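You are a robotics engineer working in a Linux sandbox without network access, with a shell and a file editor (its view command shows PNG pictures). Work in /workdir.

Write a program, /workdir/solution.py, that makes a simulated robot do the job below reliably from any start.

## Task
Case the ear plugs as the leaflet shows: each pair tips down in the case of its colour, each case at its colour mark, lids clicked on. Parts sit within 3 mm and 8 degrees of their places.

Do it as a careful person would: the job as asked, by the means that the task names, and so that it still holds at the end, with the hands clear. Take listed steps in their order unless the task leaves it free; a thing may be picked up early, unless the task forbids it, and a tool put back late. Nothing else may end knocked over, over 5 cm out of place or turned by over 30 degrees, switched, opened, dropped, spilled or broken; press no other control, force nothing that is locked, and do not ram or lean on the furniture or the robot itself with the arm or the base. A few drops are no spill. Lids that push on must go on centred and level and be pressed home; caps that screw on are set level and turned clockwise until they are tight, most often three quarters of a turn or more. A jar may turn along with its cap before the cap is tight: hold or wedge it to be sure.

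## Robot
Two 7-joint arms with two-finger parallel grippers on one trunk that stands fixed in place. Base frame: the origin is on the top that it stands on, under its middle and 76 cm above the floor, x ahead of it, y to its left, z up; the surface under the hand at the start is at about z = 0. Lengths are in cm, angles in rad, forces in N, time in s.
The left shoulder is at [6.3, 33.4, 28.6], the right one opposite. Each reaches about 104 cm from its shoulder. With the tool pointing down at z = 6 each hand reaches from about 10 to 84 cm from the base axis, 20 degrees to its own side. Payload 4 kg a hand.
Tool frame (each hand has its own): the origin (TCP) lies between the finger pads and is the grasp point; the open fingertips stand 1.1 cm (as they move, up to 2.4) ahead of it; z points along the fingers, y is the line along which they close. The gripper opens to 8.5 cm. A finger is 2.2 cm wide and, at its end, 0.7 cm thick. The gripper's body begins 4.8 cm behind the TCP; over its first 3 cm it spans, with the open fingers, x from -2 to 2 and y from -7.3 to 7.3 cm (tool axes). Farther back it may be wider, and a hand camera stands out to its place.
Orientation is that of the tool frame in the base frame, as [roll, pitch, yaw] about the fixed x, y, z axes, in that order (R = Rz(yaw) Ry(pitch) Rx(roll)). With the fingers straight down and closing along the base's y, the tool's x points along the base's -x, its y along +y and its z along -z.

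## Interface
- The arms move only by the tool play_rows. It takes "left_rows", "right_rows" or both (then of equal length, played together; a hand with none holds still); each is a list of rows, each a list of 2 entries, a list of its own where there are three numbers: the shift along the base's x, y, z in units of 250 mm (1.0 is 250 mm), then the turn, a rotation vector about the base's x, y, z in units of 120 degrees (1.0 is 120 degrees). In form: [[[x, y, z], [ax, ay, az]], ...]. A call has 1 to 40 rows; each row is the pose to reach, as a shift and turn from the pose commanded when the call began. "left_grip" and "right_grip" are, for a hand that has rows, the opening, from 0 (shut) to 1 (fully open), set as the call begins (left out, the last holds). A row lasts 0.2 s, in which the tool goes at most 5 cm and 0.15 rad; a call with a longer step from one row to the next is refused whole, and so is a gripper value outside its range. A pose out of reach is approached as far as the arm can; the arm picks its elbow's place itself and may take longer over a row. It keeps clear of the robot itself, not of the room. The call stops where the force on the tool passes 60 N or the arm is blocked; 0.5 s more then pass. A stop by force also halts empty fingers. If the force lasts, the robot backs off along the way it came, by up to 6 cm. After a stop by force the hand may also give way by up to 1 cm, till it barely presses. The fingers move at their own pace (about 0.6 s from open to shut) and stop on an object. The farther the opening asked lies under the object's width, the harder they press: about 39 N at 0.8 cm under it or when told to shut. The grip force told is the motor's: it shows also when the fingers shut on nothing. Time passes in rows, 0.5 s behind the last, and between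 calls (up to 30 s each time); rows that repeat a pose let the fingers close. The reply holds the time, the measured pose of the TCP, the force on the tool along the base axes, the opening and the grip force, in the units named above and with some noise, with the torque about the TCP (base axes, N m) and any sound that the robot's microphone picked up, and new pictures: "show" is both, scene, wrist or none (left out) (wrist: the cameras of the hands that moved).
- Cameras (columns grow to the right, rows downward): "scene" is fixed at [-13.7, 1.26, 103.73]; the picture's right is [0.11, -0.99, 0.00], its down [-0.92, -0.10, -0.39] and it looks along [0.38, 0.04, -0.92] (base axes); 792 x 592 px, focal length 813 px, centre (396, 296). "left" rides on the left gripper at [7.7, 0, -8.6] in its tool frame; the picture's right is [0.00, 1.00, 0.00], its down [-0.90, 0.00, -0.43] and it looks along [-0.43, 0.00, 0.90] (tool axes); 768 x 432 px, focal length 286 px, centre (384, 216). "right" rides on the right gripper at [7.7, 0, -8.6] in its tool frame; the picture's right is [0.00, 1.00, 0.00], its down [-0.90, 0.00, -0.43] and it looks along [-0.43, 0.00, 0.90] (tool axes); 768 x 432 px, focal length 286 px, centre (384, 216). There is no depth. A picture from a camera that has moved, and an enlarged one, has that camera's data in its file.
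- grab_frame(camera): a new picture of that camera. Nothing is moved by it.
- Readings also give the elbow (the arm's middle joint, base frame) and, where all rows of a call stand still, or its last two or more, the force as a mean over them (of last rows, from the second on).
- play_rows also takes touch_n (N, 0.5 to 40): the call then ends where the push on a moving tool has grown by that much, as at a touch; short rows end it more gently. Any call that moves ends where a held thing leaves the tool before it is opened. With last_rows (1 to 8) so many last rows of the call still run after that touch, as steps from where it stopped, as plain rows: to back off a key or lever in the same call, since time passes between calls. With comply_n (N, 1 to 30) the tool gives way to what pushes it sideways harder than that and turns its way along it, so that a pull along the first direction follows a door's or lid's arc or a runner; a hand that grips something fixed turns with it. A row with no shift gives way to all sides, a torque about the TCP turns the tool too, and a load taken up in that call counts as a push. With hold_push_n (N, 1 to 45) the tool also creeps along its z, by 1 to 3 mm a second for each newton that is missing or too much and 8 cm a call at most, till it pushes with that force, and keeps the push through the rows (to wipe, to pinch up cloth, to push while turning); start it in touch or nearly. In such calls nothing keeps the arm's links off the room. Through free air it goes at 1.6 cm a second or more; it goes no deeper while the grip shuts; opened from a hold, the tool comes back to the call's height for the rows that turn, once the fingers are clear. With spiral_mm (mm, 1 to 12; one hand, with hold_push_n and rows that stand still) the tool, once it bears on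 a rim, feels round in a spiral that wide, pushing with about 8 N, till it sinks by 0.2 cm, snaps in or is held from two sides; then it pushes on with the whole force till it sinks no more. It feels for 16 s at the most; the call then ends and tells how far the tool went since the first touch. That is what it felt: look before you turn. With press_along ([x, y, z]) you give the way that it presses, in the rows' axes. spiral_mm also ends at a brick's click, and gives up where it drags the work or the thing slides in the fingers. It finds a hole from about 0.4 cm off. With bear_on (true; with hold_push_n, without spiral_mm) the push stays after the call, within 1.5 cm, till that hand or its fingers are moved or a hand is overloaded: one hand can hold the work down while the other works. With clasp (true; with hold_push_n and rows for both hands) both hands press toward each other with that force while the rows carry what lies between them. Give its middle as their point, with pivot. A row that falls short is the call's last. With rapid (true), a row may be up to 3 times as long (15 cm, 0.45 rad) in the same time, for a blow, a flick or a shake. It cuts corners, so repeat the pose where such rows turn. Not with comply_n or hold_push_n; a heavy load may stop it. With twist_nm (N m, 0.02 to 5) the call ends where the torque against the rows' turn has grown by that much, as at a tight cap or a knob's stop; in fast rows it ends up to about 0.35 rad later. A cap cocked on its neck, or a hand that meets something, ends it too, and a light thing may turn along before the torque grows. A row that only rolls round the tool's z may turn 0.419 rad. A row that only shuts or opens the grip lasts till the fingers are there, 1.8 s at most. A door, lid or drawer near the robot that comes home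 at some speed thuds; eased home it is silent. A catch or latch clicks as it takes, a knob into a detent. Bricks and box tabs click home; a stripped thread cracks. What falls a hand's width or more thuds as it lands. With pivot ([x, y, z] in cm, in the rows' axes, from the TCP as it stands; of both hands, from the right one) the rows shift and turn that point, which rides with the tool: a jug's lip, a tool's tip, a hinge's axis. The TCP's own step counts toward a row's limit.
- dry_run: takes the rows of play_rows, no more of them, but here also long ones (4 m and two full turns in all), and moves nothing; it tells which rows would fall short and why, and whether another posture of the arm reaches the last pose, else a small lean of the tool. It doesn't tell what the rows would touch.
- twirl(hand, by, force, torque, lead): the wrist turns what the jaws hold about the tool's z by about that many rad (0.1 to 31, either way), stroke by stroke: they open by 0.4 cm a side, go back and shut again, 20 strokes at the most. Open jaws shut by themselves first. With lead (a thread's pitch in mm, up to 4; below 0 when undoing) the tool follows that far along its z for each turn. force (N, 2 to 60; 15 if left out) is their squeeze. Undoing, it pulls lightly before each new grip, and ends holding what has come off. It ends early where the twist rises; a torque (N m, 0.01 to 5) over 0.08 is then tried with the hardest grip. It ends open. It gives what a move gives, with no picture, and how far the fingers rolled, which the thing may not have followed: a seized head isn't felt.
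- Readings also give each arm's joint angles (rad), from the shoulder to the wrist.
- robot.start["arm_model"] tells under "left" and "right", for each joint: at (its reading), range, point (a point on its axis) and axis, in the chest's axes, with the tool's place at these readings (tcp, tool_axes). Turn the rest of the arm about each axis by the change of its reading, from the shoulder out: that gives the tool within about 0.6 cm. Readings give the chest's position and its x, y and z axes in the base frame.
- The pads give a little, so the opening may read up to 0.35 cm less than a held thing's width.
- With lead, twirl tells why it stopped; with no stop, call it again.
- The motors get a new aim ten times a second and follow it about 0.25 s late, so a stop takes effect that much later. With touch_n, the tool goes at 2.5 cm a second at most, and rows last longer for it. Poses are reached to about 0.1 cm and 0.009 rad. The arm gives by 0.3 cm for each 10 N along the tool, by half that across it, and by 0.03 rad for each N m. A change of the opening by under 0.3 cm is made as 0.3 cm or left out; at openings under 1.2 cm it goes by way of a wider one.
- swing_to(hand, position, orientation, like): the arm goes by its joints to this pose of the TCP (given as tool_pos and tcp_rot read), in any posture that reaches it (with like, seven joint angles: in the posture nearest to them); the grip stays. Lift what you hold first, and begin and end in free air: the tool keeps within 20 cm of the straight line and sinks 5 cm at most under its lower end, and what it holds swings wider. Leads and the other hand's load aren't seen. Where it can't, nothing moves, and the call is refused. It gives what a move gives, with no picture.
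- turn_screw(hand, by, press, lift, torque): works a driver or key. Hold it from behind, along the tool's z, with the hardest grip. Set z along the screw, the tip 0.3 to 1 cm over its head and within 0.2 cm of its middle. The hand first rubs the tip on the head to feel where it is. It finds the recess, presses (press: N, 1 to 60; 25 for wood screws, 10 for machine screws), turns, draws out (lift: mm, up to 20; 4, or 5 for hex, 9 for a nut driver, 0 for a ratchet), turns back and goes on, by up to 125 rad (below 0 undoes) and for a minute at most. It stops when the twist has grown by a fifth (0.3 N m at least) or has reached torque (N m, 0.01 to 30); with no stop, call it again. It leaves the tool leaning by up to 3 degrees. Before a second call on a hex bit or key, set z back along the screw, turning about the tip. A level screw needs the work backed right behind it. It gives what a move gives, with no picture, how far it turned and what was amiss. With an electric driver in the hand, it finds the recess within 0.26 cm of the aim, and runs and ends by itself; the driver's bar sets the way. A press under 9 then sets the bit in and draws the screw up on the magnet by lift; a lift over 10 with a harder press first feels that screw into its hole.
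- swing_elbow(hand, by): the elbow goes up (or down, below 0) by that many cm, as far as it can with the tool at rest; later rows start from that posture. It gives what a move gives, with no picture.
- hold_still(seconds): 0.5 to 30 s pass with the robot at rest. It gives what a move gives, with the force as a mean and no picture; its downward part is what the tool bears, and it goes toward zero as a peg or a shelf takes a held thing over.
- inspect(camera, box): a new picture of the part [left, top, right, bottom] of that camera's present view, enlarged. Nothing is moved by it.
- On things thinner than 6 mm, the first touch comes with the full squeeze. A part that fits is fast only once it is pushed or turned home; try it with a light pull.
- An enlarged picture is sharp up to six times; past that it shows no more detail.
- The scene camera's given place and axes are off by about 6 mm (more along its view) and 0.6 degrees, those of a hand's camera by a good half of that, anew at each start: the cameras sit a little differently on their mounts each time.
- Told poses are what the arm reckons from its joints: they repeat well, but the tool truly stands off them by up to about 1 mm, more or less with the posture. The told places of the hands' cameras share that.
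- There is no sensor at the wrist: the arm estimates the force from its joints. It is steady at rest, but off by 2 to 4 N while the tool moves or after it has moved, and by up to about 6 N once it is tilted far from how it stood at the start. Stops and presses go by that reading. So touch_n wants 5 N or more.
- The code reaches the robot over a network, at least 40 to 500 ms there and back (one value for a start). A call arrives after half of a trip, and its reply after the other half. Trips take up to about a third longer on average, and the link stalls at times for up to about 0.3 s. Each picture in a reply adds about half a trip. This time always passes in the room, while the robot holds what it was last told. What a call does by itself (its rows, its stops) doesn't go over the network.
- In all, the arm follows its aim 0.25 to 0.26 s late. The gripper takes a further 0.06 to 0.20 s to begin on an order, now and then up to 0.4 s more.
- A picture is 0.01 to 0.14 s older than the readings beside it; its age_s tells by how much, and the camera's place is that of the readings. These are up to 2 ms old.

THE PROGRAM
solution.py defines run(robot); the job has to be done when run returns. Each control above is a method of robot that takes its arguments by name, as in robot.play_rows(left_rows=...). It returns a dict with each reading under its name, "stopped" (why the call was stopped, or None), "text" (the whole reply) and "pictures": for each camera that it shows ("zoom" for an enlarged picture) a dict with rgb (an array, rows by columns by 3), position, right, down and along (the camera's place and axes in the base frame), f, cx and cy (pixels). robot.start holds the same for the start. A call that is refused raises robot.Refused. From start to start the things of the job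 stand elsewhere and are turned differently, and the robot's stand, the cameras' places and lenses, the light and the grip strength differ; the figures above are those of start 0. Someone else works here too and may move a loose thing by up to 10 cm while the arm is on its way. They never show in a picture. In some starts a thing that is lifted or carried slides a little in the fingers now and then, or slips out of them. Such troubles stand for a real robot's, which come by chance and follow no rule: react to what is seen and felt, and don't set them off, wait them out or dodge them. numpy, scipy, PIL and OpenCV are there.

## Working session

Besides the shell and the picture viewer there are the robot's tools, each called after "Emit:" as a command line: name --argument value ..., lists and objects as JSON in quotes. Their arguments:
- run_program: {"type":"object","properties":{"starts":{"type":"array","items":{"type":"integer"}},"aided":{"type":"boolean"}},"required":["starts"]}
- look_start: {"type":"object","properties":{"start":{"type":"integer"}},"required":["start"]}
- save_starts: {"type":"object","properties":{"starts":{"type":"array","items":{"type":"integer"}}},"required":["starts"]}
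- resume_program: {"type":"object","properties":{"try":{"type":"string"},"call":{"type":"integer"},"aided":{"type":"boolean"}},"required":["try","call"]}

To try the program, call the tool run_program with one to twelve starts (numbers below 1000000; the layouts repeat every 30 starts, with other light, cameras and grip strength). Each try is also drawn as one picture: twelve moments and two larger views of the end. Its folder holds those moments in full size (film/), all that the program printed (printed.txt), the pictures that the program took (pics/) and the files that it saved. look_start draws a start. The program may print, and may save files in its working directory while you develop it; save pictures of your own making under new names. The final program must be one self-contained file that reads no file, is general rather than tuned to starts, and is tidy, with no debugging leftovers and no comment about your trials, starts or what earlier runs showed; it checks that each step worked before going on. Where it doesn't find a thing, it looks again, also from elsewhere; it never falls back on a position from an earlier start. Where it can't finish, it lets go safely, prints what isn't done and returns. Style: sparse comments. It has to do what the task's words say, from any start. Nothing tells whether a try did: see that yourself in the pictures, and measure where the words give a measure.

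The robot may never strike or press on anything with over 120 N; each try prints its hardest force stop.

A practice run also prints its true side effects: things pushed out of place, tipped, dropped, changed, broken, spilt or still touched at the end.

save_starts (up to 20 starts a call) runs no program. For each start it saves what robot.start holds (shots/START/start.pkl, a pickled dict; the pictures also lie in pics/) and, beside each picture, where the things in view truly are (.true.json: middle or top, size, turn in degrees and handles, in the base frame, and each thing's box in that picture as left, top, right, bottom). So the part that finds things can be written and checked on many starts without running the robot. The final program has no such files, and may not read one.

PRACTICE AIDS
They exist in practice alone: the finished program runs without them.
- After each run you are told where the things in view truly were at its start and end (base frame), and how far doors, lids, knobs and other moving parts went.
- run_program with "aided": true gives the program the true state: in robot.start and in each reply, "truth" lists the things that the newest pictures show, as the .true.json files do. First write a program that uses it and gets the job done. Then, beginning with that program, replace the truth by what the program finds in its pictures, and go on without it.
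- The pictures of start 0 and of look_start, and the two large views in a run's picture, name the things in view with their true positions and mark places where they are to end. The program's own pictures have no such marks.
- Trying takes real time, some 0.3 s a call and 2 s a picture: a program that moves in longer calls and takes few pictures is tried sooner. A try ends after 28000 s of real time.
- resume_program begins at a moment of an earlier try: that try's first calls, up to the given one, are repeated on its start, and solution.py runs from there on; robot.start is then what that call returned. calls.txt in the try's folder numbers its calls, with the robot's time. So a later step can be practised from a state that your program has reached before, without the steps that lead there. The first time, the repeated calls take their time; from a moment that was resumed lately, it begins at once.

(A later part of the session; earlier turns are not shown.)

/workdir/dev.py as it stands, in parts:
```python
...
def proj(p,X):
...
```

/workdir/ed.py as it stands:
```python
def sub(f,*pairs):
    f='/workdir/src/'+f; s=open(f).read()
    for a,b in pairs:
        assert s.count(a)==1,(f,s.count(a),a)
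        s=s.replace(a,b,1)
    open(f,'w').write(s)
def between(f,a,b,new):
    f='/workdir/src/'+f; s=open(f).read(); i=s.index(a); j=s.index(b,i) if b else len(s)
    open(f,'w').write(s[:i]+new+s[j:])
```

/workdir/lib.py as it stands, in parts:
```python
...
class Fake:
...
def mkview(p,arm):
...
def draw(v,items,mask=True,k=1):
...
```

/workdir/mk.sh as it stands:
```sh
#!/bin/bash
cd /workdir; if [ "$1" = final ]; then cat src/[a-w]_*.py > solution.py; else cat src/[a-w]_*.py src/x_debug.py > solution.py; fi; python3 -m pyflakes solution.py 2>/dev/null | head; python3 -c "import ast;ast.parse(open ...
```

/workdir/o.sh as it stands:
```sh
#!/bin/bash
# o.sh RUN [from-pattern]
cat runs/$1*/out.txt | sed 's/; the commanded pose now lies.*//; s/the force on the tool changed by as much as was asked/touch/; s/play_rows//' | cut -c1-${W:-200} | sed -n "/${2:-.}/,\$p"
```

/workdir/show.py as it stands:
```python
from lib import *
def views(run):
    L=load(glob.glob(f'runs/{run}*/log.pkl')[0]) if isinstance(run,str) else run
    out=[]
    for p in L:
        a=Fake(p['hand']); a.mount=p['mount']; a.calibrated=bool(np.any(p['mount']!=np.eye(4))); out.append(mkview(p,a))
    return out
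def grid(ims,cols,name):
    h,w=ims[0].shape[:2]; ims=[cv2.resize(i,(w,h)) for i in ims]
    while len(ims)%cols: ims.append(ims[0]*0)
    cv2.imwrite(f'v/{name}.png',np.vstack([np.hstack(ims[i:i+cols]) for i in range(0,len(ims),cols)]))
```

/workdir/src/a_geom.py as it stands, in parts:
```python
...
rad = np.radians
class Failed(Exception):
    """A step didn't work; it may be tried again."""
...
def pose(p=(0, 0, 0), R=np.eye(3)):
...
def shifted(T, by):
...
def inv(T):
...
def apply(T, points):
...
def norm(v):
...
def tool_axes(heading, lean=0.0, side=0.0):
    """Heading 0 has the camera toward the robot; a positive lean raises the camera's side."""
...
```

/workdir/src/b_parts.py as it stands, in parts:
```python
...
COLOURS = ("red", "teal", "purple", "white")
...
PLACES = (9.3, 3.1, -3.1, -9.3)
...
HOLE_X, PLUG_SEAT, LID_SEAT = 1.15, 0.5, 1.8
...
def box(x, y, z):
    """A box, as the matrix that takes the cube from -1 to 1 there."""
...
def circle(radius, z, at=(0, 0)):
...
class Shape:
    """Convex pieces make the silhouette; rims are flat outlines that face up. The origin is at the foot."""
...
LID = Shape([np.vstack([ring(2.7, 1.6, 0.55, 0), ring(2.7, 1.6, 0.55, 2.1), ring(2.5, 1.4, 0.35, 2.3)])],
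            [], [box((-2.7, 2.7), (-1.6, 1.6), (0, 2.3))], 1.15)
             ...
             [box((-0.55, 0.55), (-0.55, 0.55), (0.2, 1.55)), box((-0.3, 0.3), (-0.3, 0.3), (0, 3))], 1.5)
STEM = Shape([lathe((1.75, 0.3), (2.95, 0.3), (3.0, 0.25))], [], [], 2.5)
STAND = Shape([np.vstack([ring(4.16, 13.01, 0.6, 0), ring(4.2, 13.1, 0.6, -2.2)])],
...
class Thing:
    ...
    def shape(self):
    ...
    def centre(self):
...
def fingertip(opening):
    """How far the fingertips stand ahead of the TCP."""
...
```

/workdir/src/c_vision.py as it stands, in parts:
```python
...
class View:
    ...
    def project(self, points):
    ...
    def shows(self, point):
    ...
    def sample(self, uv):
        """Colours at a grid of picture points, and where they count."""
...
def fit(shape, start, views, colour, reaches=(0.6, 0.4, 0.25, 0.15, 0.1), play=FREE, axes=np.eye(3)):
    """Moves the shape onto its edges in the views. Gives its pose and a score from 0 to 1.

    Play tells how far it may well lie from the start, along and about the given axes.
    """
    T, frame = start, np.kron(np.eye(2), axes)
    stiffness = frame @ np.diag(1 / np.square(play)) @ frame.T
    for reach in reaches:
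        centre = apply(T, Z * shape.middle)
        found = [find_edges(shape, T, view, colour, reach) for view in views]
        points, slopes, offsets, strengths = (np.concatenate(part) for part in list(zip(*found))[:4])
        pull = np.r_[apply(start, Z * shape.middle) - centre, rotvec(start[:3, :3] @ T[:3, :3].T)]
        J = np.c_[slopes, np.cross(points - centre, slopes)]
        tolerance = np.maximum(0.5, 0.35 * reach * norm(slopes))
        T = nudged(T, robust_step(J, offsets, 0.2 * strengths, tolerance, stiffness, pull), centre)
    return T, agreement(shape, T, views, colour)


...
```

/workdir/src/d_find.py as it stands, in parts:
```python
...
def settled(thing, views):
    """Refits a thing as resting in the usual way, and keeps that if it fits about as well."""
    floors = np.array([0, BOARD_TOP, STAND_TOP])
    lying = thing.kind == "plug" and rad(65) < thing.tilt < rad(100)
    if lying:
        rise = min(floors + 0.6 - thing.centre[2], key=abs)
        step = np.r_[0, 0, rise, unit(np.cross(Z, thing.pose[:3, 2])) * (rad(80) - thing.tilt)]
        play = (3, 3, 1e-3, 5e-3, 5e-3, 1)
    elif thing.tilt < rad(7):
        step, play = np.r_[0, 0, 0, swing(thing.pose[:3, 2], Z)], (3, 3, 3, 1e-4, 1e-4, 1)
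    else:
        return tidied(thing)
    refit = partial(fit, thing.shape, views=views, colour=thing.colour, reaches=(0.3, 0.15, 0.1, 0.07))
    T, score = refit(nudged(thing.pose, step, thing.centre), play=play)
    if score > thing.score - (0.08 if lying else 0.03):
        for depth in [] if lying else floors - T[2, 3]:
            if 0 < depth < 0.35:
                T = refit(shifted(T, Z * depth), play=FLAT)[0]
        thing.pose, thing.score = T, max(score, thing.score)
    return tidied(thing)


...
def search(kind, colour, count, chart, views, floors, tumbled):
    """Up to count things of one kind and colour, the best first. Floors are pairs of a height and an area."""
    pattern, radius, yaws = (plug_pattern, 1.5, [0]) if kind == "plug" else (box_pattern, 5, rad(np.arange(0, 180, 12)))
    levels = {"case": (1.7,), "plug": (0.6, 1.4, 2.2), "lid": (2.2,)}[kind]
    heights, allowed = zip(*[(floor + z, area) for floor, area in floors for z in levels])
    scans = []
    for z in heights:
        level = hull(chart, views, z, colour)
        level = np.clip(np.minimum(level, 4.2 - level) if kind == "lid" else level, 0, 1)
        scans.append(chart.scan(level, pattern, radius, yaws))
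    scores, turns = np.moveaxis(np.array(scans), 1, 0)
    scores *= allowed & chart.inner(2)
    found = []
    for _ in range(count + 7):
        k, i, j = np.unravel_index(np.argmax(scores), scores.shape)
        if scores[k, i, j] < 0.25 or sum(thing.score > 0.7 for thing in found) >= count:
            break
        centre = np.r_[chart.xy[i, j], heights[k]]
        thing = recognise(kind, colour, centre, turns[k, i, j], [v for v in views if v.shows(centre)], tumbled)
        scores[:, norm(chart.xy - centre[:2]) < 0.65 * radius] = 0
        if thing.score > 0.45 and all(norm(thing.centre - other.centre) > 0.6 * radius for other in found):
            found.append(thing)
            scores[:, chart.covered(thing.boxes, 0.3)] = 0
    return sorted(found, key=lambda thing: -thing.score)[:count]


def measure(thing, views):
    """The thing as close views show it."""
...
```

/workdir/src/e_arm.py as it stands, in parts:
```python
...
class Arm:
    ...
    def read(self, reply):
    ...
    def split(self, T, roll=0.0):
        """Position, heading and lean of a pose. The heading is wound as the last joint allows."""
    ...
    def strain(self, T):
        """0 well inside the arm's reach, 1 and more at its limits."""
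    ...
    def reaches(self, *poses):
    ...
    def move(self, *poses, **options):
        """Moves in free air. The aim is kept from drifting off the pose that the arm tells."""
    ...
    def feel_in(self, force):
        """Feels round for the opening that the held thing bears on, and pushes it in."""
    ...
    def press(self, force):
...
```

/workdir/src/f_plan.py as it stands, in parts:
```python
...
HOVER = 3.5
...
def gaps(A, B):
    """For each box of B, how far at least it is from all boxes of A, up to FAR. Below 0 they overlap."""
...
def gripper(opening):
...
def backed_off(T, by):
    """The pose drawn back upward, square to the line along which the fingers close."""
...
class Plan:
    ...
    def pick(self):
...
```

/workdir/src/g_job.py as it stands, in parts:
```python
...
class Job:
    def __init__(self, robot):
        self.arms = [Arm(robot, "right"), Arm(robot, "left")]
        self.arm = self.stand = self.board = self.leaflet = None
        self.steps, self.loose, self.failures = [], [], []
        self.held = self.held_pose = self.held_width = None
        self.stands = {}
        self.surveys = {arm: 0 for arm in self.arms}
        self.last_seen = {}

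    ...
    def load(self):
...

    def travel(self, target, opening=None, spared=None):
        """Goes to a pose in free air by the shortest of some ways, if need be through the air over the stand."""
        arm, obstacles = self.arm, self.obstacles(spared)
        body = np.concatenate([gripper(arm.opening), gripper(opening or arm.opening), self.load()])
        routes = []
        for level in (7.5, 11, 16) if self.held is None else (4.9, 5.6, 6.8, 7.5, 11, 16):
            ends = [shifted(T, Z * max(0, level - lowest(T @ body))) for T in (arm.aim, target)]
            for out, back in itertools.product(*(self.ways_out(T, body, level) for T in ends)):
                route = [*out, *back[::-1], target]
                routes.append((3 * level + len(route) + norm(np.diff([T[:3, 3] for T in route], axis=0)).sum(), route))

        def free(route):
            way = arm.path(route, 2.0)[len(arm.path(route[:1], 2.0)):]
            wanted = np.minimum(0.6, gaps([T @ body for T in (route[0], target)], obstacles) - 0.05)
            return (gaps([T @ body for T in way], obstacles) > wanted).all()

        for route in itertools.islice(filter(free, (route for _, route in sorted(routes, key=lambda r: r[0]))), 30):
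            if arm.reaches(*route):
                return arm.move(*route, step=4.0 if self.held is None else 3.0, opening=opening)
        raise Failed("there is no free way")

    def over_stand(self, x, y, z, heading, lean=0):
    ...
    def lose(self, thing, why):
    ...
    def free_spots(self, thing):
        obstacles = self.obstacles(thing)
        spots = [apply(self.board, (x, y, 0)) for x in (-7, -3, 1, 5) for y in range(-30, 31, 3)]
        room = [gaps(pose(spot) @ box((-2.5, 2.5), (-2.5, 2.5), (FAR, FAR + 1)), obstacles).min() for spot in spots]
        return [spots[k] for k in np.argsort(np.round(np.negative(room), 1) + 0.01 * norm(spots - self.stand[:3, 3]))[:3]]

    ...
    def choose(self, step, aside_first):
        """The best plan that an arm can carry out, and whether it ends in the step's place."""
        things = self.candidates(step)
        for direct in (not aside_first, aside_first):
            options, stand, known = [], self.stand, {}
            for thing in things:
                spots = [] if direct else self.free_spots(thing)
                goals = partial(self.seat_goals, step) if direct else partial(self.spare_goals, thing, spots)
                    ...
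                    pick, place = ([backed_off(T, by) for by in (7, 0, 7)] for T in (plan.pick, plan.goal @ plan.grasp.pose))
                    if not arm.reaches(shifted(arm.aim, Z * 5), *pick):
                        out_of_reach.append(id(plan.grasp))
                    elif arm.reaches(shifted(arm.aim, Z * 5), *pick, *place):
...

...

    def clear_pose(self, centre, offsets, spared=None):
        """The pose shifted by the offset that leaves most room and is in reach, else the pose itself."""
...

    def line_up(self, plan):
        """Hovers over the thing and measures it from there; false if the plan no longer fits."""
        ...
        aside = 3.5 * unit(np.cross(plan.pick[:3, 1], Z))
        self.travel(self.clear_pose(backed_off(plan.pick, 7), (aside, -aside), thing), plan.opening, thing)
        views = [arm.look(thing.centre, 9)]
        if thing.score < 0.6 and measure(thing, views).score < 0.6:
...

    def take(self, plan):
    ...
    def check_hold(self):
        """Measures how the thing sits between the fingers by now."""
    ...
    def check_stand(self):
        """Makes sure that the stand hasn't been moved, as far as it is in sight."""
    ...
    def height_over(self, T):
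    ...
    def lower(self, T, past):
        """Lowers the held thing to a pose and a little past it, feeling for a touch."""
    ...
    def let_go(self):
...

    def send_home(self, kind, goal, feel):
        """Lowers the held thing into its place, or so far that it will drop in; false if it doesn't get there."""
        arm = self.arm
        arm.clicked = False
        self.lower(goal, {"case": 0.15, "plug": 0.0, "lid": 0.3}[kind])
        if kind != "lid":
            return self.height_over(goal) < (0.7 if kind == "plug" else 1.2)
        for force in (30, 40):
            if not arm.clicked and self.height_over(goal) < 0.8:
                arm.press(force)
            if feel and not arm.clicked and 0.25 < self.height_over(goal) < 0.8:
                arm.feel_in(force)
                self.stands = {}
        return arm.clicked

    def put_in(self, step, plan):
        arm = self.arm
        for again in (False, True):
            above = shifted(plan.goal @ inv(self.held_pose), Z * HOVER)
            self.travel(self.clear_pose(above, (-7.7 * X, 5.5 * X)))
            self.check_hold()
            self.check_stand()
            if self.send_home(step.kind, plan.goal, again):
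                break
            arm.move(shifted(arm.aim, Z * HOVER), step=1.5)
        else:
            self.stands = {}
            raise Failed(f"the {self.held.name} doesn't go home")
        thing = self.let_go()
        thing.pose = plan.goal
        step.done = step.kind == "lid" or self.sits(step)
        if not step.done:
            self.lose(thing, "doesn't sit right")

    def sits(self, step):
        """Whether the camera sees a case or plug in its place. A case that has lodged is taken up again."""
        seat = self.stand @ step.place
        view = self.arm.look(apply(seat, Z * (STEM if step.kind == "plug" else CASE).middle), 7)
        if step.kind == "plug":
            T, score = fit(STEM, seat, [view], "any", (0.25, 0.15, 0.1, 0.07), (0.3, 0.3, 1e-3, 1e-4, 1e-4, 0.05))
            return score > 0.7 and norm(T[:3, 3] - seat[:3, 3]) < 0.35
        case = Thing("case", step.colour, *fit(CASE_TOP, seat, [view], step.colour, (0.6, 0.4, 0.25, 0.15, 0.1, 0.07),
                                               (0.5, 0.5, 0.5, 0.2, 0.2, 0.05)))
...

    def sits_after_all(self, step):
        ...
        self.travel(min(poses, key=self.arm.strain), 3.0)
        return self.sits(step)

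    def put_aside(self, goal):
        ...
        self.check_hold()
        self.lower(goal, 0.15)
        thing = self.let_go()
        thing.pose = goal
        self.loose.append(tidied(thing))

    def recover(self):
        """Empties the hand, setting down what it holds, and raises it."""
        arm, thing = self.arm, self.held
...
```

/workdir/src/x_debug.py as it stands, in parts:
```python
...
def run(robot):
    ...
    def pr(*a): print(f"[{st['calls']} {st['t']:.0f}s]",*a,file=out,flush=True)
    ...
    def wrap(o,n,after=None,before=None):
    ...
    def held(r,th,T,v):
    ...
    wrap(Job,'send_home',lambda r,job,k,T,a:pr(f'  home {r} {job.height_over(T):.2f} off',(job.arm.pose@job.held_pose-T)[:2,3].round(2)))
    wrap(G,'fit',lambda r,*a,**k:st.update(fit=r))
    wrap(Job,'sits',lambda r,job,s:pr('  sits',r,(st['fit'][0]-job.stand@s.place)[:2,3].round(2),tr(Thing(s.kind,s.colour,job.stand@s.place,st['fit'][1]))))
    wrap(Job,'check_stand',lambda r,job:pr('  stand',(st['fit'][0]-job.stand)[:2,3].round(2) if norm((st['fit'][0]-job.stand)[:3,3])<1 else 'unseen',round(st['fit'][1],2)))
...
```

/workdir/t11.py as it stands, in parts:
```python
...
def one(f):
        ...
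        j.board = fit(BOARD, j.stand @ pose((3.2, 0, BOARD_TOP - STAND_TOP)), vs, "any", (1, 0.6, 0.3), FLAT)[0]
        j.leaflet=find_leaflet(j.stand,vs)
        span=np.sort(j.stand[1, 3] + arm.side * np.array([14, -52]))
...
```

```bash
cd /workdir && sed -i 's/        j.leaflet=find_leaflet(j.stand,vs)/        j.leaflet=L[-1].get("leaflet") if L[-1].get("leaflet") is not None else find_leaflet(j.stand,vs)/' t11.py && cat > t12.py <<'E'
exec(open('t11.py').read().split('fs=[')[0])
_r=recognise
def recognise(kind,colour,centre,*a):
    r=_r(kind,colour,centre,*a)
    if colour=='white' and kind=='plug': print(f'{centre[:2].round().astype(int).tolist()}{sys._getframe(1).f_locals["scores"].max():.2f}>{r.score:.2f}',end=' ')
    return r
import lib; lib.recognise=recognise
for f in ('022_start15','022_start12','022_start17','026_start14','026_start27','026_start4','026_start8'):
    o=one(f'runs/{f}/log.pkl'); print('\n   ',o[-1])
E
python3 t12.py
```

```text
[23, 43]0.72>0.38 [23, 42]0.59>0.35 [26, 40]0.55>0.40 [24, 42]0.37>0.37 [24, 44]0.36>0.26 [10, 15]0.34>0.11 [34, 10]0.32>0.24 [22, 43]0.29>0.41 [19, 42]0.29>0.28 [41, -10]0.67>0.37 [47, -12]0.63>0.34 [41, -49]0.62>0.46 [42, -10]0.54>0.28 [46, -12]0.54>0.31 [17, -29]0.52>0.74 [31, -34]0.48>0.80 
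    022_start15 l: MISS-l[35, -1, 2] l84 l77 p77 p78 p69 p82 p88 p90 p74 p80  | FP cl47[44, -11, 1]
[23, 52]0.61>0.34 [26, 50]0.47>0.44 [23, 51]0.37>0.35 [19, 52]0.35>0.35 [34, 7]0.32>0.25 [24, 54]0.32>0.24 [18, 53]0.32>0.30 [11, 37]0.31>0.11 [22, 53]0.28>0.40 [18, -19]0.62>0.79 [34, -23]0.61>0.86 
    022_start12 l: MISS-l[35, 9, 2] l89 l84 p95 p93 p72 p90 p95 p79 p86 p94  | FP 
[26, 50]0.70>0.31 [23, 53]0.58>0.31 [23, 52]0.49>0.36 [17, 50]0.40>0.36 [24, 54]0.31>0.27 [32, 7]0.31>0.29 [19, 52]0.28>0.27 [18, 52]0.28>0.37 [35, 4]0.27>0.22 [41, -39]0.74>0.44 [24, -22]0.70>0.83 [17, -16]0.66>0.83 
    022_start17 l: l93 l96 l93 p81 p92 p76 p99 p83 p83 p83 p92  | FP 
[31, 45]0.60>0.44 [28, 50]0.46>0.28 [24, 50]0.43>0.34 [29, 45]0.39>0.39 [28, 48]0.37>0.36 [28, 47]0.32>0.43 [31, 47]0.31>0.39 [22, 45]0.30>0.33 [22, 47]0.30>0.41 [46, -44]0.98>0.56 [23, -20]0.86>0.70 [29, -27]0.67>0.79 
    026_start14 l: l80 l76 l75 p82 p92 p84 p71 p83 p85 p70 p79  | FP 
[26, 40]0.65>0.28 [23, 42]0.61>0.33 [47, -11]0.47>0.45 [24, 44]0.42>0.23 [23, 43]0.41>0.39 [46, -10]0.40>0.40 [47, -12]0.38>0.29 [23, 41]0.35>0.32 [16, 40]0.32>0.26 [49, -11]0.73>0.27 [41, -10]0.73>0.39 [44, -12]0.68>0.22 [42, -10]0.60>0.35 [45, -12]0.59>0.23 [43, -12]0.49>0.24 [47, -10]0.45>0.44 [42, -12]0.44>0.37 [33, -34]0.43>0.87 
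    026_start27 l: l84 l75 l78 p76 p80 p78 p91 p84 p87 p87 MISS-p[15, -28, 2]  | FP cl48[44, -11, 2]
[26, 40]0.73>0.26 [23, 43]0.43>0.30 [23, 42]0.39>0.32 [19, 45]0.38>0.39 [24, 44]0.35>0.24 [16, 40]0.34>0.26 [17, 42]0.31>0.44 [23, 45]0.28>0.38 [18, 41]0.28>0.31 [41, -49]0.84>0.43 [31, -33]0.67>0.81 [19, -26]0.66>0.76 
    026_start4/ l: l85 l80 l86 p75 p79 p72 p84 p65 p91 p76 p81  | FP 
[31, 40]0.68>0.27 [28, 43]0.40>0.35 [22, 40]0.36>0.35 [28, 42]0.34>0.37 [24, 45]0.34>0.38 [28, 45]0.31>0.41 [29, 44]0.28>0.26 [24, 41]0.27>0.30 [29, 40]0.26>0.39 [30, -37]0.63>0.74 [46, -49]0.62>0.50 [24, -29]0.61>0.76 
    026_start8/ l: l76 l76 l73 p83 p90 p69 p91 p77 p86 p76 p74  | FP 
```

```bash
cd /workdir && cat > t13.py <<'E'
from dbg import *
P,N=[],[]
for f in sorted(glob.glob('runs/0[12][26789]*/log.pkl')):
    L=load(f)
    for p in L:
        if p['name']!='sits' or p.get('step') is None or 'mount' not in p or len(p['step'])<3 or np.shape(p['step'][2])!=(4,4): continue
        a=Fake(p['hand']); a.mount=p['mount']; a.calibrated=True; v=mkview(p,a)
        kind,col,place=p['step']; seat=p['stand']@place
        if kind=='case': seats=[seat@pose((x,0,PLUG_SEAT)) for x in(HOLE_X,-HOLE_X)]
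        elif kind=='plug':
            y0=min(PLACES,key=lambda y:abs(y-place[1,3])); seats=[seat,p['stand']@shifted(place,Y*2*(y0-place[1,3]))]
        else: continue
        for i,T in enumerate(seats):
            tr=[t for t in p['truth'] if t['name']=='sample ear plug' and norm(np.array(t['centre'])-apply(T,Z*1.5))<.45]
            if kind=='plug' and i==1 and not tr and any(k=='plug' and norm((S-T)[:3,3])<.5 for k,c,S in p['placed']): continue
            u=v.project(apply(T,Z*2.5))
            if not(30<u[0]<738 and 40<u[1]<400) or not v.shows(apply(T,Z*3)): continue
            (P if tr else N).append((f[5:16],p['call'],col,v,T,i if kind=='plug' else 2))
pickle.dump([[(a,b,c,{k:v.p[k] for k in('rgb','position','right','down','along','f','cx','cy','tool','opening','hand','mount')},T,i) for a,b,c,v,T,i in S] for S in(P,N)],open('/tmp/sits.pkl','wb'))
print(len(P),len(N))
E
python3 t13.py; cat > t14.py <<'E'
from dbg import *
P,N=pickle.load(open('/tmp/sits.pkl','rb'))
def mk(p):
    a=Fake(p['hand']); a.mount=p['mount']; a.calibrated=True; return mkview(p,a)
def sc(v,T,gain):
    if gain!=1:
        v=copy.copy(v); m=cv2.GaussianBlur(v.rgb,(0,0),8); v.rgb=m+gain*(v.rgb-m)
    F,s=fit(STEM,T,[v],"any",(0.25,0.15,0.1,0.07),(0.3,0.3,1e-3,1e-4,1e-4,0.05)); return s,norm((F-T)[:3,3]),F
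for gain in (1,2):
    for nm,S in(('P',P),('N',N)):
        r=np.array([sc(mk(x[3]),x[4],gain)[:2] for x in S]); o=np.argsort(r[:,0]); o=o if nm=='P' else o[::-1]
        print(gain,nm,np.percentile(r[:,0],[1,5,25,50,75,95,99]).round(2),[(S[k][2][0],S[k][5],float(r[k,0].round(2)),float(r[k,1].round(2))) for k in o[:7]])
        if gain==1:
            ims=[]
            for k in o[:6]:
                v=mk(S[k][3]); u=v.project(apply(S[k][4],Z*2.3)).astype(int); im=draw(v,[(STEM,sc(v,S[k][4],1)[2])],False,1); ims.append(cv2.resize(np.pad(im,((80,80),(80,80),(0,0)))[u[1]:u[1]+160,u[0]:u[0]+160],None,fx=1.6,fy=1.6))
            globals()['I'+nm]=ims
grid(IP+IN,6,'s8')
E
python3 t14.py
```

```text
167 237
1 P [0.67 0.77 0.87 0.92 0.94 0.97 0.98] [('r', 0, 0.49, 0.04), ('r', 0, 0.56, 0.14), ('w', 1, 0.73, 0.08), ('r', 1, 0.74, 0.01), ('w', 1, 0.75, 0.06), ('w', 1, 0.75, 0.05), ('w', 1, 0.75, 0.07)]
1 N [0.2  0.28 0.39 0.47 0.54 0.63 0.7 ] [('p', 1, 0.99, 0.16), ('t', 1, 0.99, 0.18), ('r', 2, 0.7, 0.16), ('p', 2, 0.7, 0.15), ('r', 2, 0.7, 0.15), ('r', 2, 0.69, 0.18), ('p', 2, 0.68, 0.2)]
2 P [0.68 0.82 0.92 0.95 0.97 0.98 0.99] [('r', 0, 0.59, 0.08), ('r', 0, 0.66, 0.01), ('r', 0, 0.69, 0.07), ('r', 1, 0.79, 0.06), ('r', 1, 0.79, 0.01), ('r', 1, 0.81, 0.05), ('p', 0, 0.81, 0.06)]
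2 N [0.35 0.41 0.54 0.61 0.68 0.76 0.92] [('p', 1, 0.99, 0.16), ('t', 1, 0.98, 0.18), ('t', 1, 0.96, 0.2), ('t', 1, 0.84, 0.0), ('r', 2, 0.82, 0.19), ('r', 1, 0.82, 0.06), ('t', 2, 0.8, 0.06)]
```

View /workdir/v/s8.png

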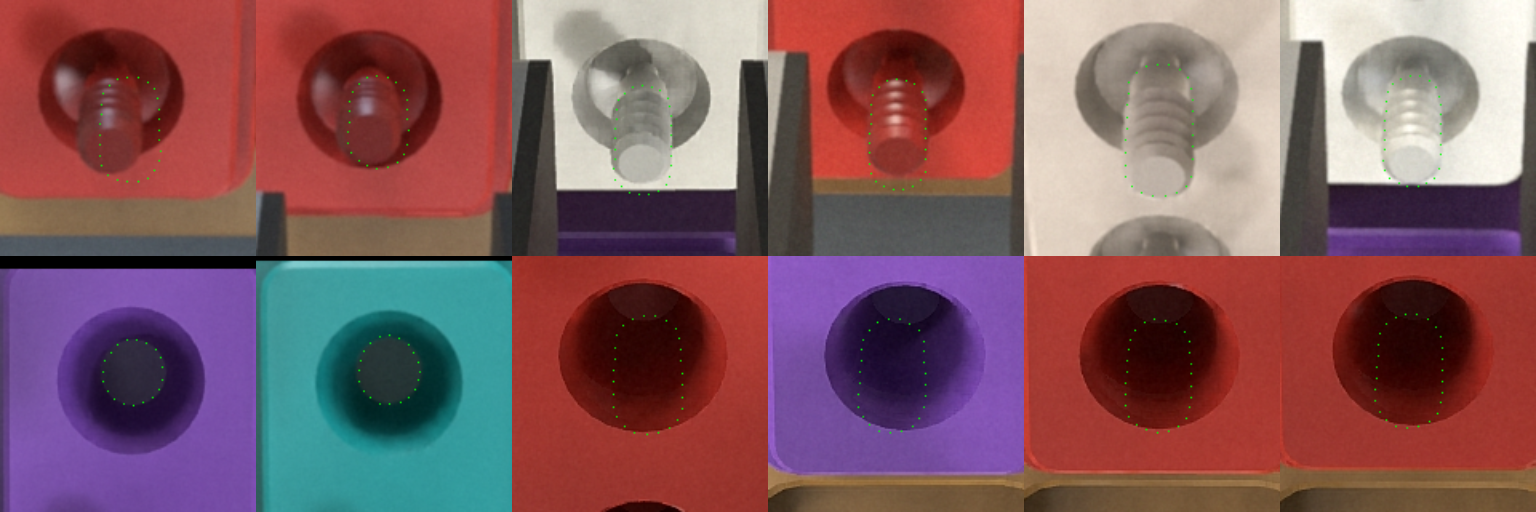

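```bash
cd /workdir && cat > t14.py <<'E'
from dbg import *
P,N=pickle.load(open('/tmp/sits.pkl','rb'))
def mk(p):
    a=Fake(p['hand']); a.mount=p['mount']; a.calibrated=True; return mkview(p,a)
def feats(v,T,col):
    H=fit(Shape([],[(circle(0.78,1.8),'dark')],[],1.8),T,[v],'any',(0.4,0.25,0.15,0.1),(0.3,0.3,1e-3,1e-4,1e-4,1e-4))
    def lv(rs,q,T):
        rgb,seen=v.sample(v.project(apply(T,np.array([circle(r,1.8) for r in rs]))))
        return np.percentile(rgb.max(2)[seen],q)
    ring=lv((0.95,1.05),50,H[0])
    S=max((fit(STEM,shifted(H[0],d),[v],"any",(0.25,0.15,0.1,0.07),(0.3,0.3,1e-3,1e-4,1e-4,0.05))[1] for d in [np.zeros(3)]))
    return lv((0.15,0.3,0.45),25,H[0])/ring,lv((0.15,0.3,0.45),50,H[0])/ring,lv((0.15,0.3,0.45),75,H[0])/ring,S,H[1],norm((H[0]-T)[:3,3])
F={nm:np.array([feats(mk(x[3]),x[4],x[2]) for x in S]) for nm,S in(('P',P),('N',N))}
for c in COLOURS:
    for nm,S in(('P',P),('N',N)):
        m=np.array([x[2]==c for x in S]); print(c,nm,m.sum(),' | '.join(' '.join(f'{x:.2f}' for x in np.percentile(F[nm][m,i],[0,50,100])) for i in range(6)))
E
python3 t14.py
```

```text
red P 54 0.46 0.53 0.63 | 0.51 0.61 0.80 | 0.58 0.67 0.87 | 0.86 0.93 0.97 | 0.79 0.87 1.00 | 0.02 0.10 0.24
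red N 61 0.16 0.26 0.46 | 0.20 0.31 0.53 | 0.31 0.39 1.23 | 0.28 0.52 0.72 | 0.21 0.87 1.00 | 0.01 0.10 0.23
teal P 43 0.32 0.51 0.64 | 0.41 0.57 0.74 | 0.51 0.64 0.85 | 0.82 0.93 0.97 | 0.82 0.88 1.00 | 0.04 0.10 0.18
teal N 63 0.16 0.20 0.36 | 0.20 0.25 0.45 | 0.25 0.33 0.52 | 0.29 0.52 0.98 | 0.58 0.91 1.00 | 0.02 0.08 0.15
purple P 31 0.38 0.47 0.65 | 0.44 0.55 0.72 | 0.54 0.62 0.79 | 0.82 0.91 0.96 | 0.84 0.89 1.00 | 0.01 0.11 0.18
purple N 59 0.15 0.26 0.48 | 0.18 0.32 0.52 | 0.27 0.41 0.62 | 0.26 0.46 0.99 | 0.56 0.81 0.99 | 0.02 0.08 0.30
white P 39 0.48 0.61 0.71 | 0.52 0.67 0.87 | 0.59 0.76 0.98 | 0.75 0.89 0.98 | 0.73 0.84 0.99 | 0.02 0.07 0.18
white N 54 0.26 0.37 0.57 | 0.29 0.45 0.62 | 0.36 0.51 0.70 | 0.15 0.44 0.62 | 0.40 0.72 0.88 | 0.01 0.07 0.20
```

```bash
cd /workdir && cat > e1.py <<'E'
from ed import *
sub('b_parts.py',('''STEM = Shape(''','''HOLE = Shape([], [(circle(0.78, 2.3 - PLUG_SEAT), "dark")], [], 2.3 - PLUG_SEAT)
STEM = Shape('''))
sub('g_job.py',('''            T, score = fit(STEM, seat, [view], "any", (0.25, 0.15, 0.1, 0.07), (0.3, 0.3, 1e-3, 1e-4, 1e-4, 0.05))
            return score > 0.7 and norm(T[:3, 3] - seat[:3, 3]) < 0.35
''','''            slide = (0.3, 0.3, 1e-3, 1e-4, 1e-4, 1e-4)
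            hole = fit(HOLE, seat, [view], "any", (0.4, 0.25, 0.15, 0.1), slide)[0]
            T, score = fit(STEM, hole, [view], "any", (0.25, 0.15, 0.1, 0.07), slide)
            return score > least and norm(T[:3, 3] - hole[:3, 3]) < 0.3
'''),('def sits(self, step):','def sits(self, step, least=0.62):'),('        return self.sits(step)\n','        return self.sits(step, 0.73)\n'))
sub('d_find.py',('range(count + 7)','range(count + 16)'),
('''        thing = recognise(kind, colour, centre, turns[k, i, j], [v for v in views if v.shows(centre)], tumbled)
''','''        thing = recognise(kind, colour, centre, turns[k, i, j], [v for v in views if v.shows(centre)], tumbled)
'''))
sub('c_vision.py',('''    for reach in reaches:
        centre''','''    for reach in reaches if views else ():
        centre'''))
E
python3 e1.py; W=170 ./o.sh 026_start18 'red lid' | grep -v "stand \[" | head -70; W=170 ./o.sh 026_start14 'red lid' | grep -E "seen|held|lower|home|\. " | head -40
```

```text
[461 677s] == red lid
[480 704s] cal left [24.33 -4.92  3.1 ] 0.87 [ 0.28 -0.04  0.25] [-0.006  0.002 -0.005]
[482 704s]   plan left direct cost 1.4 open 4.7 at [36.8 11.3  2. ] head -227>-270 lean 10>10
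[488 712s]   seen clear lid [36.8 11.3  2.1] tilt 0 sc 0.99 | err [ 0.1  0.1 -0. ] ttilt 0 dyaw 0.5
[496 725s]   held clear lid [17.85  4.42  8.97] tilt 0 sc 0.94 | err [0.05 0.02 0.07] ttilt 0 dyaw 0.7 moved [0.02 0.   0.09] w 3.2
[500 732s]     .  [[0.4, 0.0, 3.1]] ["stopped in row 8 (left hand): touch
[501 735s]     .  [[-0.4, 1.2, 1.5]] ['heard: snap', "stopped in row 8 (left hand): touch
[502 736s]   home True -0.05 off [ 0.07 -0.09]
[504 739s] == teal lid
[506 739s]   plan left direct cost 1.4 open 4.7 at [36.3  2.5  2. ] head -216>-270 lean 10>10
[512 747s]   seen clear lid [36.31  2.49  2.1 ] tilt 0 sc 0.98 | err [0.11 0.09 0.  ] ttilt 0 dyaw 0.9
[520 760s]   held clear lid [17.87 -1.79  8.98] tilt 0 sc 0.89 | err [0.07 0.01 0.08] ttilt 0 dyaw 0.7 moved [0.03 0.   0.13] w 3.2
[524 767s]     .  [[0.0, 0.3, 4.0]] ["stopped in row 8 (left hand): touch
[525 770s]     .  [[0.8, -0.5, 4.1]] ['heard: snap', "stopped in row 9 (left hand): touch
[526 771s]   home True -0.02 off [ 0.04 -0.06]
[528 774s] == purple lid
[530 774s]   plan left direct cost 1.6 open 4.7 at [35.5 -9.3  2. ] head -267>-270 lean 4>0
[536 780s]   seen clear lid [35.41 -9.34  2.12] tilt 0 sc 0.93 | err [0.11 0.06 0.02] ttilt 0 dyaw 0.5
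[544 792s]   held clear lid [17.89 -8.01  8.9 ] tilt 0 sc 0.91 | err [ 0.09 -0.01  0.1 ] ttilt 1 dyaw -0.2 moved [-0.    0.    0.04] w 3.2
[548 800s]     .  [[0.5, 0.4, 1.4]] ["stopped in row 8 (left hand): touch
[549 803s]     .  [[0.0, 0.4, 1.9]] ['heard: snap', "stopped in row 10 (left hand): touch
[550 804s]   home True -0.06 off [ 0.05 -0.14]
[552 807s] == white lid
[554 807s]   plan left direct cost 1.7 open 4.7 at [ 35.4 -18.1   2. ] head -272>-270 lean 5>0
[560 813s]   seen clear lid [ 35.45 -18.01   1.84] tilt 5 sc 0.94 | err [ 0.15  0.19 -0.26] ttilt 0 dyaw 0.5
[568 825s]   held clear lid [ 17.92 -14.23   8.98] tilt 0 sc 0.92 | err [ 0.12  0.17 -0.22] ttilt 5 dyaw 0.7 moved [0.02 0.   0.13] w 3.2
[572 833s]     .  [[-0.2, -0.8, 2.8]] ["stopped in row 7 (left hand): touch
[573 836s]     .  [[-1.2, 0.6, 4.3]] ["stopped in row 13 (left hand): touch
[575 841s]     .  [[-1.0, 1.2, 4.1]] ["stopped in row 14 (left hand): touch
[576 843s]   home False -0.60 off [ 0.08 -0.44]
[581 847s]   held clear lid [ 17.86 -14.18   9.62] tilt 9 sc 0.95 | err [0.06 0.02 0.02] ttilt 6 dyaw 0.4 moved [-0.02  0.16  0.83] w 3.2
[585 855s]     .  [[-0.4, -0.8, 2.1]] ["stopped in row 8 (left hand): touch
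[586 858s]     .  [[-0.3, 0.4, 1.8]] ["stopped in row 10 (left hand): touch
[588 863s]     .  [[0.4, 0.3, 1.7]] ['heard: snap', "stopped in row 15 (left hand): touch
[589 864s]   home True -0.51 off [ 0.02 -0.12]
[595 880s] cpu 81
[494 570s] cal left [29.23 -0.03  3.1 ] 0.65 [ 0.   -0.22  0.54] [ 0.003 -0.006 -0.013]
[502 574s]   seen clear lid [40.23  4.42  2.09] tilt 0 sc 0.99 | err [-0.07  0.02 -0.01] ttilt 0 dyaw 0.3
[510 584s]   held clear lid [22.6   9.32  8.83] tilt 0 sc 0.90 | err [-0.1   0.02  0.03] ttilt 0 dyaw 0.2 moved [-0.12 -0.   -0.  ] w 3.19
[511 584s]   stand unseen 0.55
[514 590s]     .  [[-0.8, 1.2, 1.6]] ["stopped in row 7 (left hand): touch
[514 590s]   lower short 0.29 off [-0.01  0.01] stand [29.23 -0.03]
[515 592s]     .  [[-0.8, 0.5, 2.6]] ['heard: snap', "stopped in row 10 (left hand): touch
[516 593s]   home True -0.15 off [ 0.04 -0.02]
[520 596s]   plan left direct cost 1.5 open 4.7 at [40.3 -4.3  2. ] head -266>-270 lean 9>10
[526 600s]   seen clear lid [40.24 -4.39  2.1 ] tilt 0 sc 0.97 | err [-0.06  0.01 -0.  ] ttilt 0 dyaw 0.2
[534 609s]   held clear lid [22.63  3.05  8.84] tilt 0 sc 0.87 | err [-0.07 -0.05  0.04] ttilt 1 dyaw 0.3 moved [-0.07 -0.    0.05] w 3.19
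[535 609s]   stand [0.   0.09] 0.91
[538 615s]     .  [[-0.1, 2.1, 2.1]] ["stopped in row 8 (left hand): touch
[538 615s]   lower short 0.09 off [ 0.02 -0.03] stand [29.23 -0.03]
[539 618s]     .  [[-1.4, 2.9, 3.0]] ['heard: snap', "stopped in row 9 (left hand): touch
[540 619s]   home True -0.08 off [ 0.07 -0.02]
[550 626s]   seen clear lid [40.22 13.19  2.11] tilt 0 sc 0.96 | err [-0.08 -0.01  0.01] ttilt 0 dyaw 0.0
[558 635s]   held clear lid [22.6  -3.07  8.64] tilt 0 sc 0.95 | err [-0.1   0.03  0.04] ttilt 0 dyaw -0.0 moved [-0.08 -0.   -0.18] w 3.19
[562 641s]   lower short 0.03 off [ 0.01 -0.02] stand [29.23 -0.03]
[563 644s]     .  [[0.7, -0.6, 2.3]] ['heard: snap', "stopped in row 13 (left hand): touch
[564 645s]   home True -0.97 off [ 0.05 -0.27]
[572 651s]   seen clear lid [ 41.64 -14.37   2.08] tilt 0 sc 0.94 | err [-0.06  0.03 -0.02] ttilt 0 dyaw 0.3
[574 652s]   seen clear lid [ 41.61 -14.42   2.07] tilt 0 sc 0.90 | err [-0.09 -0.02 -0.03] ttilt 0 dyaw 0.2
[582 662s]   held clear lid [22.65 -9.38  8.83] tilt 0 sc 0.75 | err [-0.15  0.12 -0.07] ttilt 0 dyaw -0.0 moved [-0.11 -0.    0.  ] w 3.19
[586 668s]     .  [[0.7, 1.3, 2.3]] ["stopped in row 8 (left hand): touch
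[586 668s]   lower short 0.32 off [ 0.01 -0.06] stand [29.23 -0.03]
[587 670s]     .  [[0.2, 2.3, 5.1]] ["stopped in row 12 (left hand): touch
[589 675s]     .  [[0.4, 1.4, 2.7]] ['heard: snap', "stopped in row 16 (left hand): touch
[590 676s]   home True -0.82 off [ 0.03 -0.15]
```

```bash
cd /workdir && W=150 ./o.sh 026_start28 'white case' | head -24;  W=150 ./o.sh 026_start4 'red case' | head -24
```

```text
[175 216s] == white case
[177 216s]   plan right direct cost 2.6 open 4.7 at [14.2 21.8  1.6] head -88>-270 lean 29>20
[177 216s]   FAIL there is no free way w 4.2
[180 217s]   plan right direct cost 3.6 open 4.7 at [14.2 21.8  1.6] head -88>-270 lean 29>20
[180 217s]   FAIL there is no free way w 4.2
[183 219s]   plan right direct cost 4.6 open 4.7 at [14.2 21.8  1.6] head -88>-270 lean 29>20
[183 219s]   FAIL there is no free way w 4.2
[186 221s]   plan right ASIDE cost 0.2 open 6.9 at [14.2 21.8  1.6] head -2>-0 lean 11>10
[193 233s]   seen white case [14.15 21.83  1.65] tilt 21 sc 0.90 | err [0.05 0.03 0.05] ttilt 21 dyaw 0.0
[200 242s]   held white case [24.39 21.07  5.62] tilt 2 sc 0.77 | err [-0.01  0.07  0.02] ttilt 2 dyaw -0.1 moved [-0.17  0.05  0.06] w 5.4
[203 247s]   lower short 0.04 off [ 0.01 -0.01] stand [24.33  0.05]
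[207 250s]   plan right direct cost 0.9 open 4.7 at [24.5 21.   2.1] head -90>-90 lean 10>10
[213 256s]   seen white case [24.6  21.09  2.05] tilt 0 sc 0.91 | err [-0.    0.09 -0.05] ttilt 0 dyaw 0.3
[221 266s]   held white case [17.87 -9.25  6.99] tilt 0 sc 0.86 | err [ 0.07  0.05 -0.01] ttilt 0 dyaw -0.0 moved [ 0.05  0.   -0.04] w 3.21
[222 266s]   stand unseen 0.86
[225 272s]   lower short -0.11 off [-0.02  0.03] stand [24.33  0.05]
[225 272s]   home True -0.11 off [-0.02  0.03]
[228 274s]   sits True [-0.06 -0.01] white case [25.55 -9.24  3.55] tilt 0 sc 0.86 | err [0.05 0.06 0.05] ttilt 0 dyaw 0.1
[228 274s] == red plug
[252 314s] cal left [24.26  0.07  3.11] 0.9 [ 0.04 -0.03  0.34] [-0.003  0.005  0.001]
[274 328s]   seen clear lid [35.36 13.27  2.1 ] tilt 5 sc 0.90 | err [0.06 0.07 0.  ] ttilt 0 dyaw -0.4
[274 328s] stock rp0.97 rp0.96 tp0.95 tp0.85 pp0.96 pp0.91 wp0.93 wp0.83 cl0.92 cl0.83 cl0.83 cl0.82 cl0.47 leaflet [17.2 13.8]
[276 328s]   plan left direct cost 0.8 open 2.0 at [ 31.8 -20.6   2.4] head -270>-270 lean 0>0
[282 337s]   seen red plug [ 31.78 -20.68   2.4 ] tilt 0 sc 0.99 | err [-0.02  0.02 -0.  ] ttilt 0 dyaw 0.0
[46 50s] == red case
[47 50s]     . dry_run [None] ["right hand would fall short: row 5, 6 (row 5: the arm would meet the robot's body; short by 6.8 cm and 0.017 rad; anot
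[49 50s]   plan right ASIDE cost 1.2 open 6.9 at [14.6 27.7  1.9] head -203>-180 lean 14>30
[55 63s]   seen red case [14.67 27.7   1.86] tilt 17 sc 0.88 | err [-0.03 -0.   -0.04] ttilt 17 dyaw -0.2
[62 74s]   held red case [ 32.55 -17.     5.61] tilt 0 sc 0.96 | err [ 0.05 -0.    0.01] ttilt 1 dyaw -0.1 moved [-0.   -0.04  0.04] w 5.41
[64 77s]     .  [[1.8, 0.6, 2.3]] ["stopped in row 5 (right hand): touch
[64 77s]   lower short 2.29 off [0.07 0.02] stand [24.28 -4.99]
[68 79s]   plan right direct cost 1.3 open 4.7 at [ 32.5 -16.9   2. ] head -90>-90 lean 0>0
[74 86s]   seen red case [ 32.57 -15.84   3.68] tilt 47 sc 0.85 | err [-0.03  0.06 -0.02] ttilt 47 dyaw -0.1
[74 86s]   replan
[76 86s]   plan right ASIDE cost 0.7 open 4.7 at [ 32.6 -15.8   3.7] head -91>-90 lean 30>17
[82 90s]   seen red case [ 32.52 -15.91   3.63] tilt 47 sc 0.96 | err [-0.08 -0.01 -0.07] ttilt 47 dyaw -0.1
[89 100s]   held red case [20.52 12.99  5.51] tilt 0 sc 0.78 | err [ 0.02 -0.01 -0.09] ttilt 1 dyaw 0.0 moved [ 0.06  0.   -0.11] w 3.2
[92 104s]   lower short -0.10 off [0.03 0.04] stand [24.28 -4.99]
[96 107s]   plan right direct cost 0.8 open 4.7 at [20.4 13.   2.1] head -90>-90 lean 0>0
[102 110s]   seen red case [20.44 13.07  2.05] tilt 0 sc 0.84 | err [-0.06 -0.03 -0.05] ttilt 0 dyaw 0.1
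[110 118s]   held red case [17.81  4.35  7.01] tilt 0 sc 0.94 | err [ 0.01 -0.05 -0.09] ttilt 0 dyaw 0.0 moved [ 0.09  0.   -0.04] w 3.2
[111 118s]   stand [ 0.02 -0.03] 0.85
[114 124s]   lower short -0.09 off [0.   0.02] stand [24.28 -4.99]
[114 124s]   home True -0.09 off [0.   0.02]
[117 126s]   sits True [-0.02  0.21] red case [25.45  4.32  3.55] tilt 0 sc 0.90 | err [-0.05  0.02  0.05] ttilt 0 dyaw 0.2
[117 126s] == teal case
[119 126s]   plan right direct cost 1.3 open 4.7 at [30.  12.3  2.1] head -99>-90 lean 10>10
[125 130s]   seen teal case [29.97 12.31  2.07] tilt 0 sc 0.91 | err [-0.03  0.01 -0.03] ttilt 0 dyaw -0.3
```

```bash
cd /workdir && cat > e1.py <<'E'
from ed import *
sub('g_job.py',
('''    def travel(self, target, opening=None, spared=None):
        """Goes to a pose in free air by the shortest of some ways, if need be through the air over the stand."""
''','''    def route(self, target, opening=None, spared=None):
        """The shortest of some free ways to a pose, if need be through the air over the stand; or None."""
'''),
('''        for route in itertools.islice(filter(free, (route for _, route in sorted(routes, key=lambda r: r[0]))), 30):
            if arm.reaches(*route):
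                return arm.move(*route, step=4.0 if self.held is None else 3.0, opening=opening)
        raise Failed("there is no free way")
''','''        clear = filter(free, (route for _, route in sorted(routes, key=lambda r: r[0])))
        return next((route for route in itertools.islice(clear, 30) if arm.reaches(*route)), None)

    def travel(self, target, opening=None, spared=None, offsets=()):
        """Goes to a pose in free air; given offsets, to the one beside it that leaves most room, if any will do."""
        arm, obstacles = self.arm, self.obstacles(spared)
        body = np.concatenate([gripper(arm.opening), self.load()])
        beside = [(min(1.5, gaps(T @ body, obstacles).min()), T) for T in map(partial(shifted, target), offsets)]
        beside = (T for room, T in sorted(beside, key=lambda option: -option[0])
                  if room > 0.5 and arm.strain(T) < 0.9 and arm.reaches(shifted(arm.aim, Z * 5), T))
        for T in itertools.chain(beside, [target]):
            route = self.route(T, opening, spared)
            if route is not None:
                return arm.move(*route, step=4.0 if self.held is None else 3.0, opening=opening)
        raise Failed("there is no free way")
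'''),
('''                    if not arm.reaches(shifted(arm.aim, Z * 5), *pick):
''','''                    if not (arm.reaches(shifted(arm.aim, Z * 5), *pick) and self.route(pick[0], plan.opening, plan.thing)):
'''),
('''        self.travel(self.clear_pose(backed_off(plan.pick, 7), (aside, -aside), thing), plan.opening, thing)
''','''        self.travel(backed_off(plan.pick, 7), plan.opening, thing, (aside, -aside))
'''),
('''        spots = [apply(self.board, (x, y, 0)) for x in (-7, -3, 1, 5) for y in range(-30, 31, 3)]
''','''        spots = [apply(self.board, (x, y, 0)) for x in (-7, -3, 1, 5) for y in range(-30, 31, 3)
                 if any(count and arm.side * y <= 0 for arm, count in self.surveys.items())]
'''))
between('g_job.py','    def clear_pose','    def line_up','')
between('g_job.py','    def send_home','    def sits(','''    def send_home(self, kind, goal, feel):
        """Lowers the held thing into its place, or so far that it will drop in; false if it doesn't get there."""
        arm = self.arm
        arm.clicked = False
        self.lower(goal, {"case": 0.15, "plug": 0.0, "lid": 0.1}[kind])
        if kind == "lid" and 0.2 < self.height_over(goal) < 0.8:
            arm.press(15)
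            if feel and self.height_over(goal) > 0.3:
                arm.feel_in(15)
                self.stands = {}
        return self.height_over(goal) < {"case": 1.2, "plug": 0.7, "lid": 0.3}[kind] or arm.clicked

    def press_lid(self, goal):
        """Presses a lid home with the shut fingertips, unless it stands too high. Gives by how much it does."""
        arm = self.arm
        touch = pose(apply(goal, Z * (2 * LID.middle + fingertip(0))), tool_axes(arm.split(arm.aim)[3]))
        arm.move(shifted(touch, Z * 1.5), step=2.0, opening=0)
        arm.attempt(shifted(touch, -Z * 0.6), step=0.2, touch_n=8)
        proud = (arm.pose - touch)[2, 3]
        for force in (32, 45):
            if proud < 0.55 and not arm.clicked:
                arm.press(force)
        proud = (arm.pose - touch)[2, 3]
        arm.move(shifted(touch, Z * 3), step=1.5)
        return proud

    def put_in(self, step, plan):
        arm = self.arm
        for attempt in range(3):
            self.travel(shifted(plan.goal @ inv(self.held_pose), Z * HOVER), offsets=(-7.7 * X, 5.5 * X))
            self.check_hold()
            self.check_stand()
            if not self.send_home(step.kind, plan.goal, attempt > 0):
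                arm.move(shifted(arm.aim, Z * HOVER), step=1.5)
                continue
            thing = self.let_go()
            thing.pose = plan.goal
            if step.kind != "lid":
                step.done = self.sits(step)
                return step.done or self.lose(thing, "doesn't sit right")
            proud = 0 if arm.clicked else self.press_lid(plan.goal)
            if arm.clicked or proud < 0.1:
                step.done = True
                return arm.clicked or print(f"The {step.case} lid is pressed down, but no click was heard.")
            thing.pose = shifted(plan.goal, Z * proud)
            self.loose.append(thing)
            arm.move(backed_off(plan.pick, HOVER + 1), opening=plan.opening)
            self.take(plan)
        self.stands = {}
        raise Failed(f"the {self.held.name} doesn't go home")

''')
sub('g_job.py',('''        self.lower(goal, 0.15)
        thing = self.let_go()
''','''        self.lower(goal, 0.15)
        if self.height_over(goal) > 1:
            self.arm.move(shifted(self.arm.aim, Z * HOVER), step=1.5)
            self.taken.append(pose(goal[:3, 3]) @ box((-2, 2), (-2, 2), (0, 2.5)))
            raise Failed("the spare spot is taken")
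        thing = self.let_go()
'''),('self.steps, self.loose, self.failures = [], [], []','self.steps, self.loose, self.failures, self.taken = [], [], [], []'),
('''        obstacles = self.obstacles(thing)
        spots''','''        obstacles = np.array([*self.obstacles(thing), *self.taken])
        spots'''))
sub('d_find.py',('elif thing.tilt < rad(7):','elif thing.tilt < rad(7 if thing.kind == "plug" else 12):'),
('if score > thing.score - (0.08 if lying else 0.03):','if score > thing.score - (0.03 if thing.kind == "plug" and not lying else 0.08):'))
sub('x_debug.py',('''    wrap(G,'fit',''','''    wrap(Job,'press_lid',lambda r,job,T:pr(f'  pressed {job.arm.clicked} {r:.2f}'))
    wrap(Arm,'press',before=lambda arm,f:pr(f'  press {f} from z {arm.pose[2,3]:.2f}'))
    wrap(G,'fit','''),('lambda r,job,s:pr(\'  sits\'','lambda r,job,s,*a:pr(\'  sits\''))
E
python3 e1.py; cat > t15.py <<'E'
from dbg import *
from multiprocessing import Pool
cv2.setNumThreads(1)
def one(f):
    L=load(f); out=[]
    for k in range(len(L)-1):
        if L[k]['name']==L[k+1]['name']=='line_up' and L[k+1]['call']-L[k]['call']==2 and L[k]['thing'][0]!='plug' and np.allclose(L[k]['thing'][2],L[k+1]['thing'][2]):
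            vs=views(L[k:k+2]); th=Thing(*L[k]['thing']); m=measure(th,vs); t,e,dt,dy=cmp(m,L[k]['truth']+L[k+1]['truth'])
            if t and norm(e)<2: out.append((f[5:16],L[k]['call'],th.kind,t['tilt'],*e,dt,dy,m.score))
    return out
with Pool(2) as p: R=sum(p.map(one,sorted(glob.glob('runs/02[26]*/log.pkl')+glob.glob('runs/019*/log.pkl'))),[])
for kind in('case','lid'):
    A=np.array([r[4:] for r in R if r[2]==kind]); print(kind,len(A),'rms',np.sqrt((A**2).mean(0)).round(2))
    for r in R:
        if r[2]==kind and (abs(r[7])>3 or max(map(abs,r[4:7]))>.2): print('  ',r[:4],np.round(r[4:],2))
E
python3 t15.py
```

```text
case 73 rms [0.05 0.06 0.04 0.14 0.31 0.9 ]
lid 49 rms [0.06 0.07 0.07 1.49 0.36 0.95]
   ('022_start12', 426, 'lid', 0) [ 0.15  0.01 -0.29  5.82  1.09  0.97]
   ('026_start18', 558, 'lid', 0) [ 0.15  0.19 -0.26  5.18  0.47  0.94]
   ('026_start28', 592, 'lid', 0) [ 0.03  0.14 -0.2   6.69 -0.1   0.95]
```

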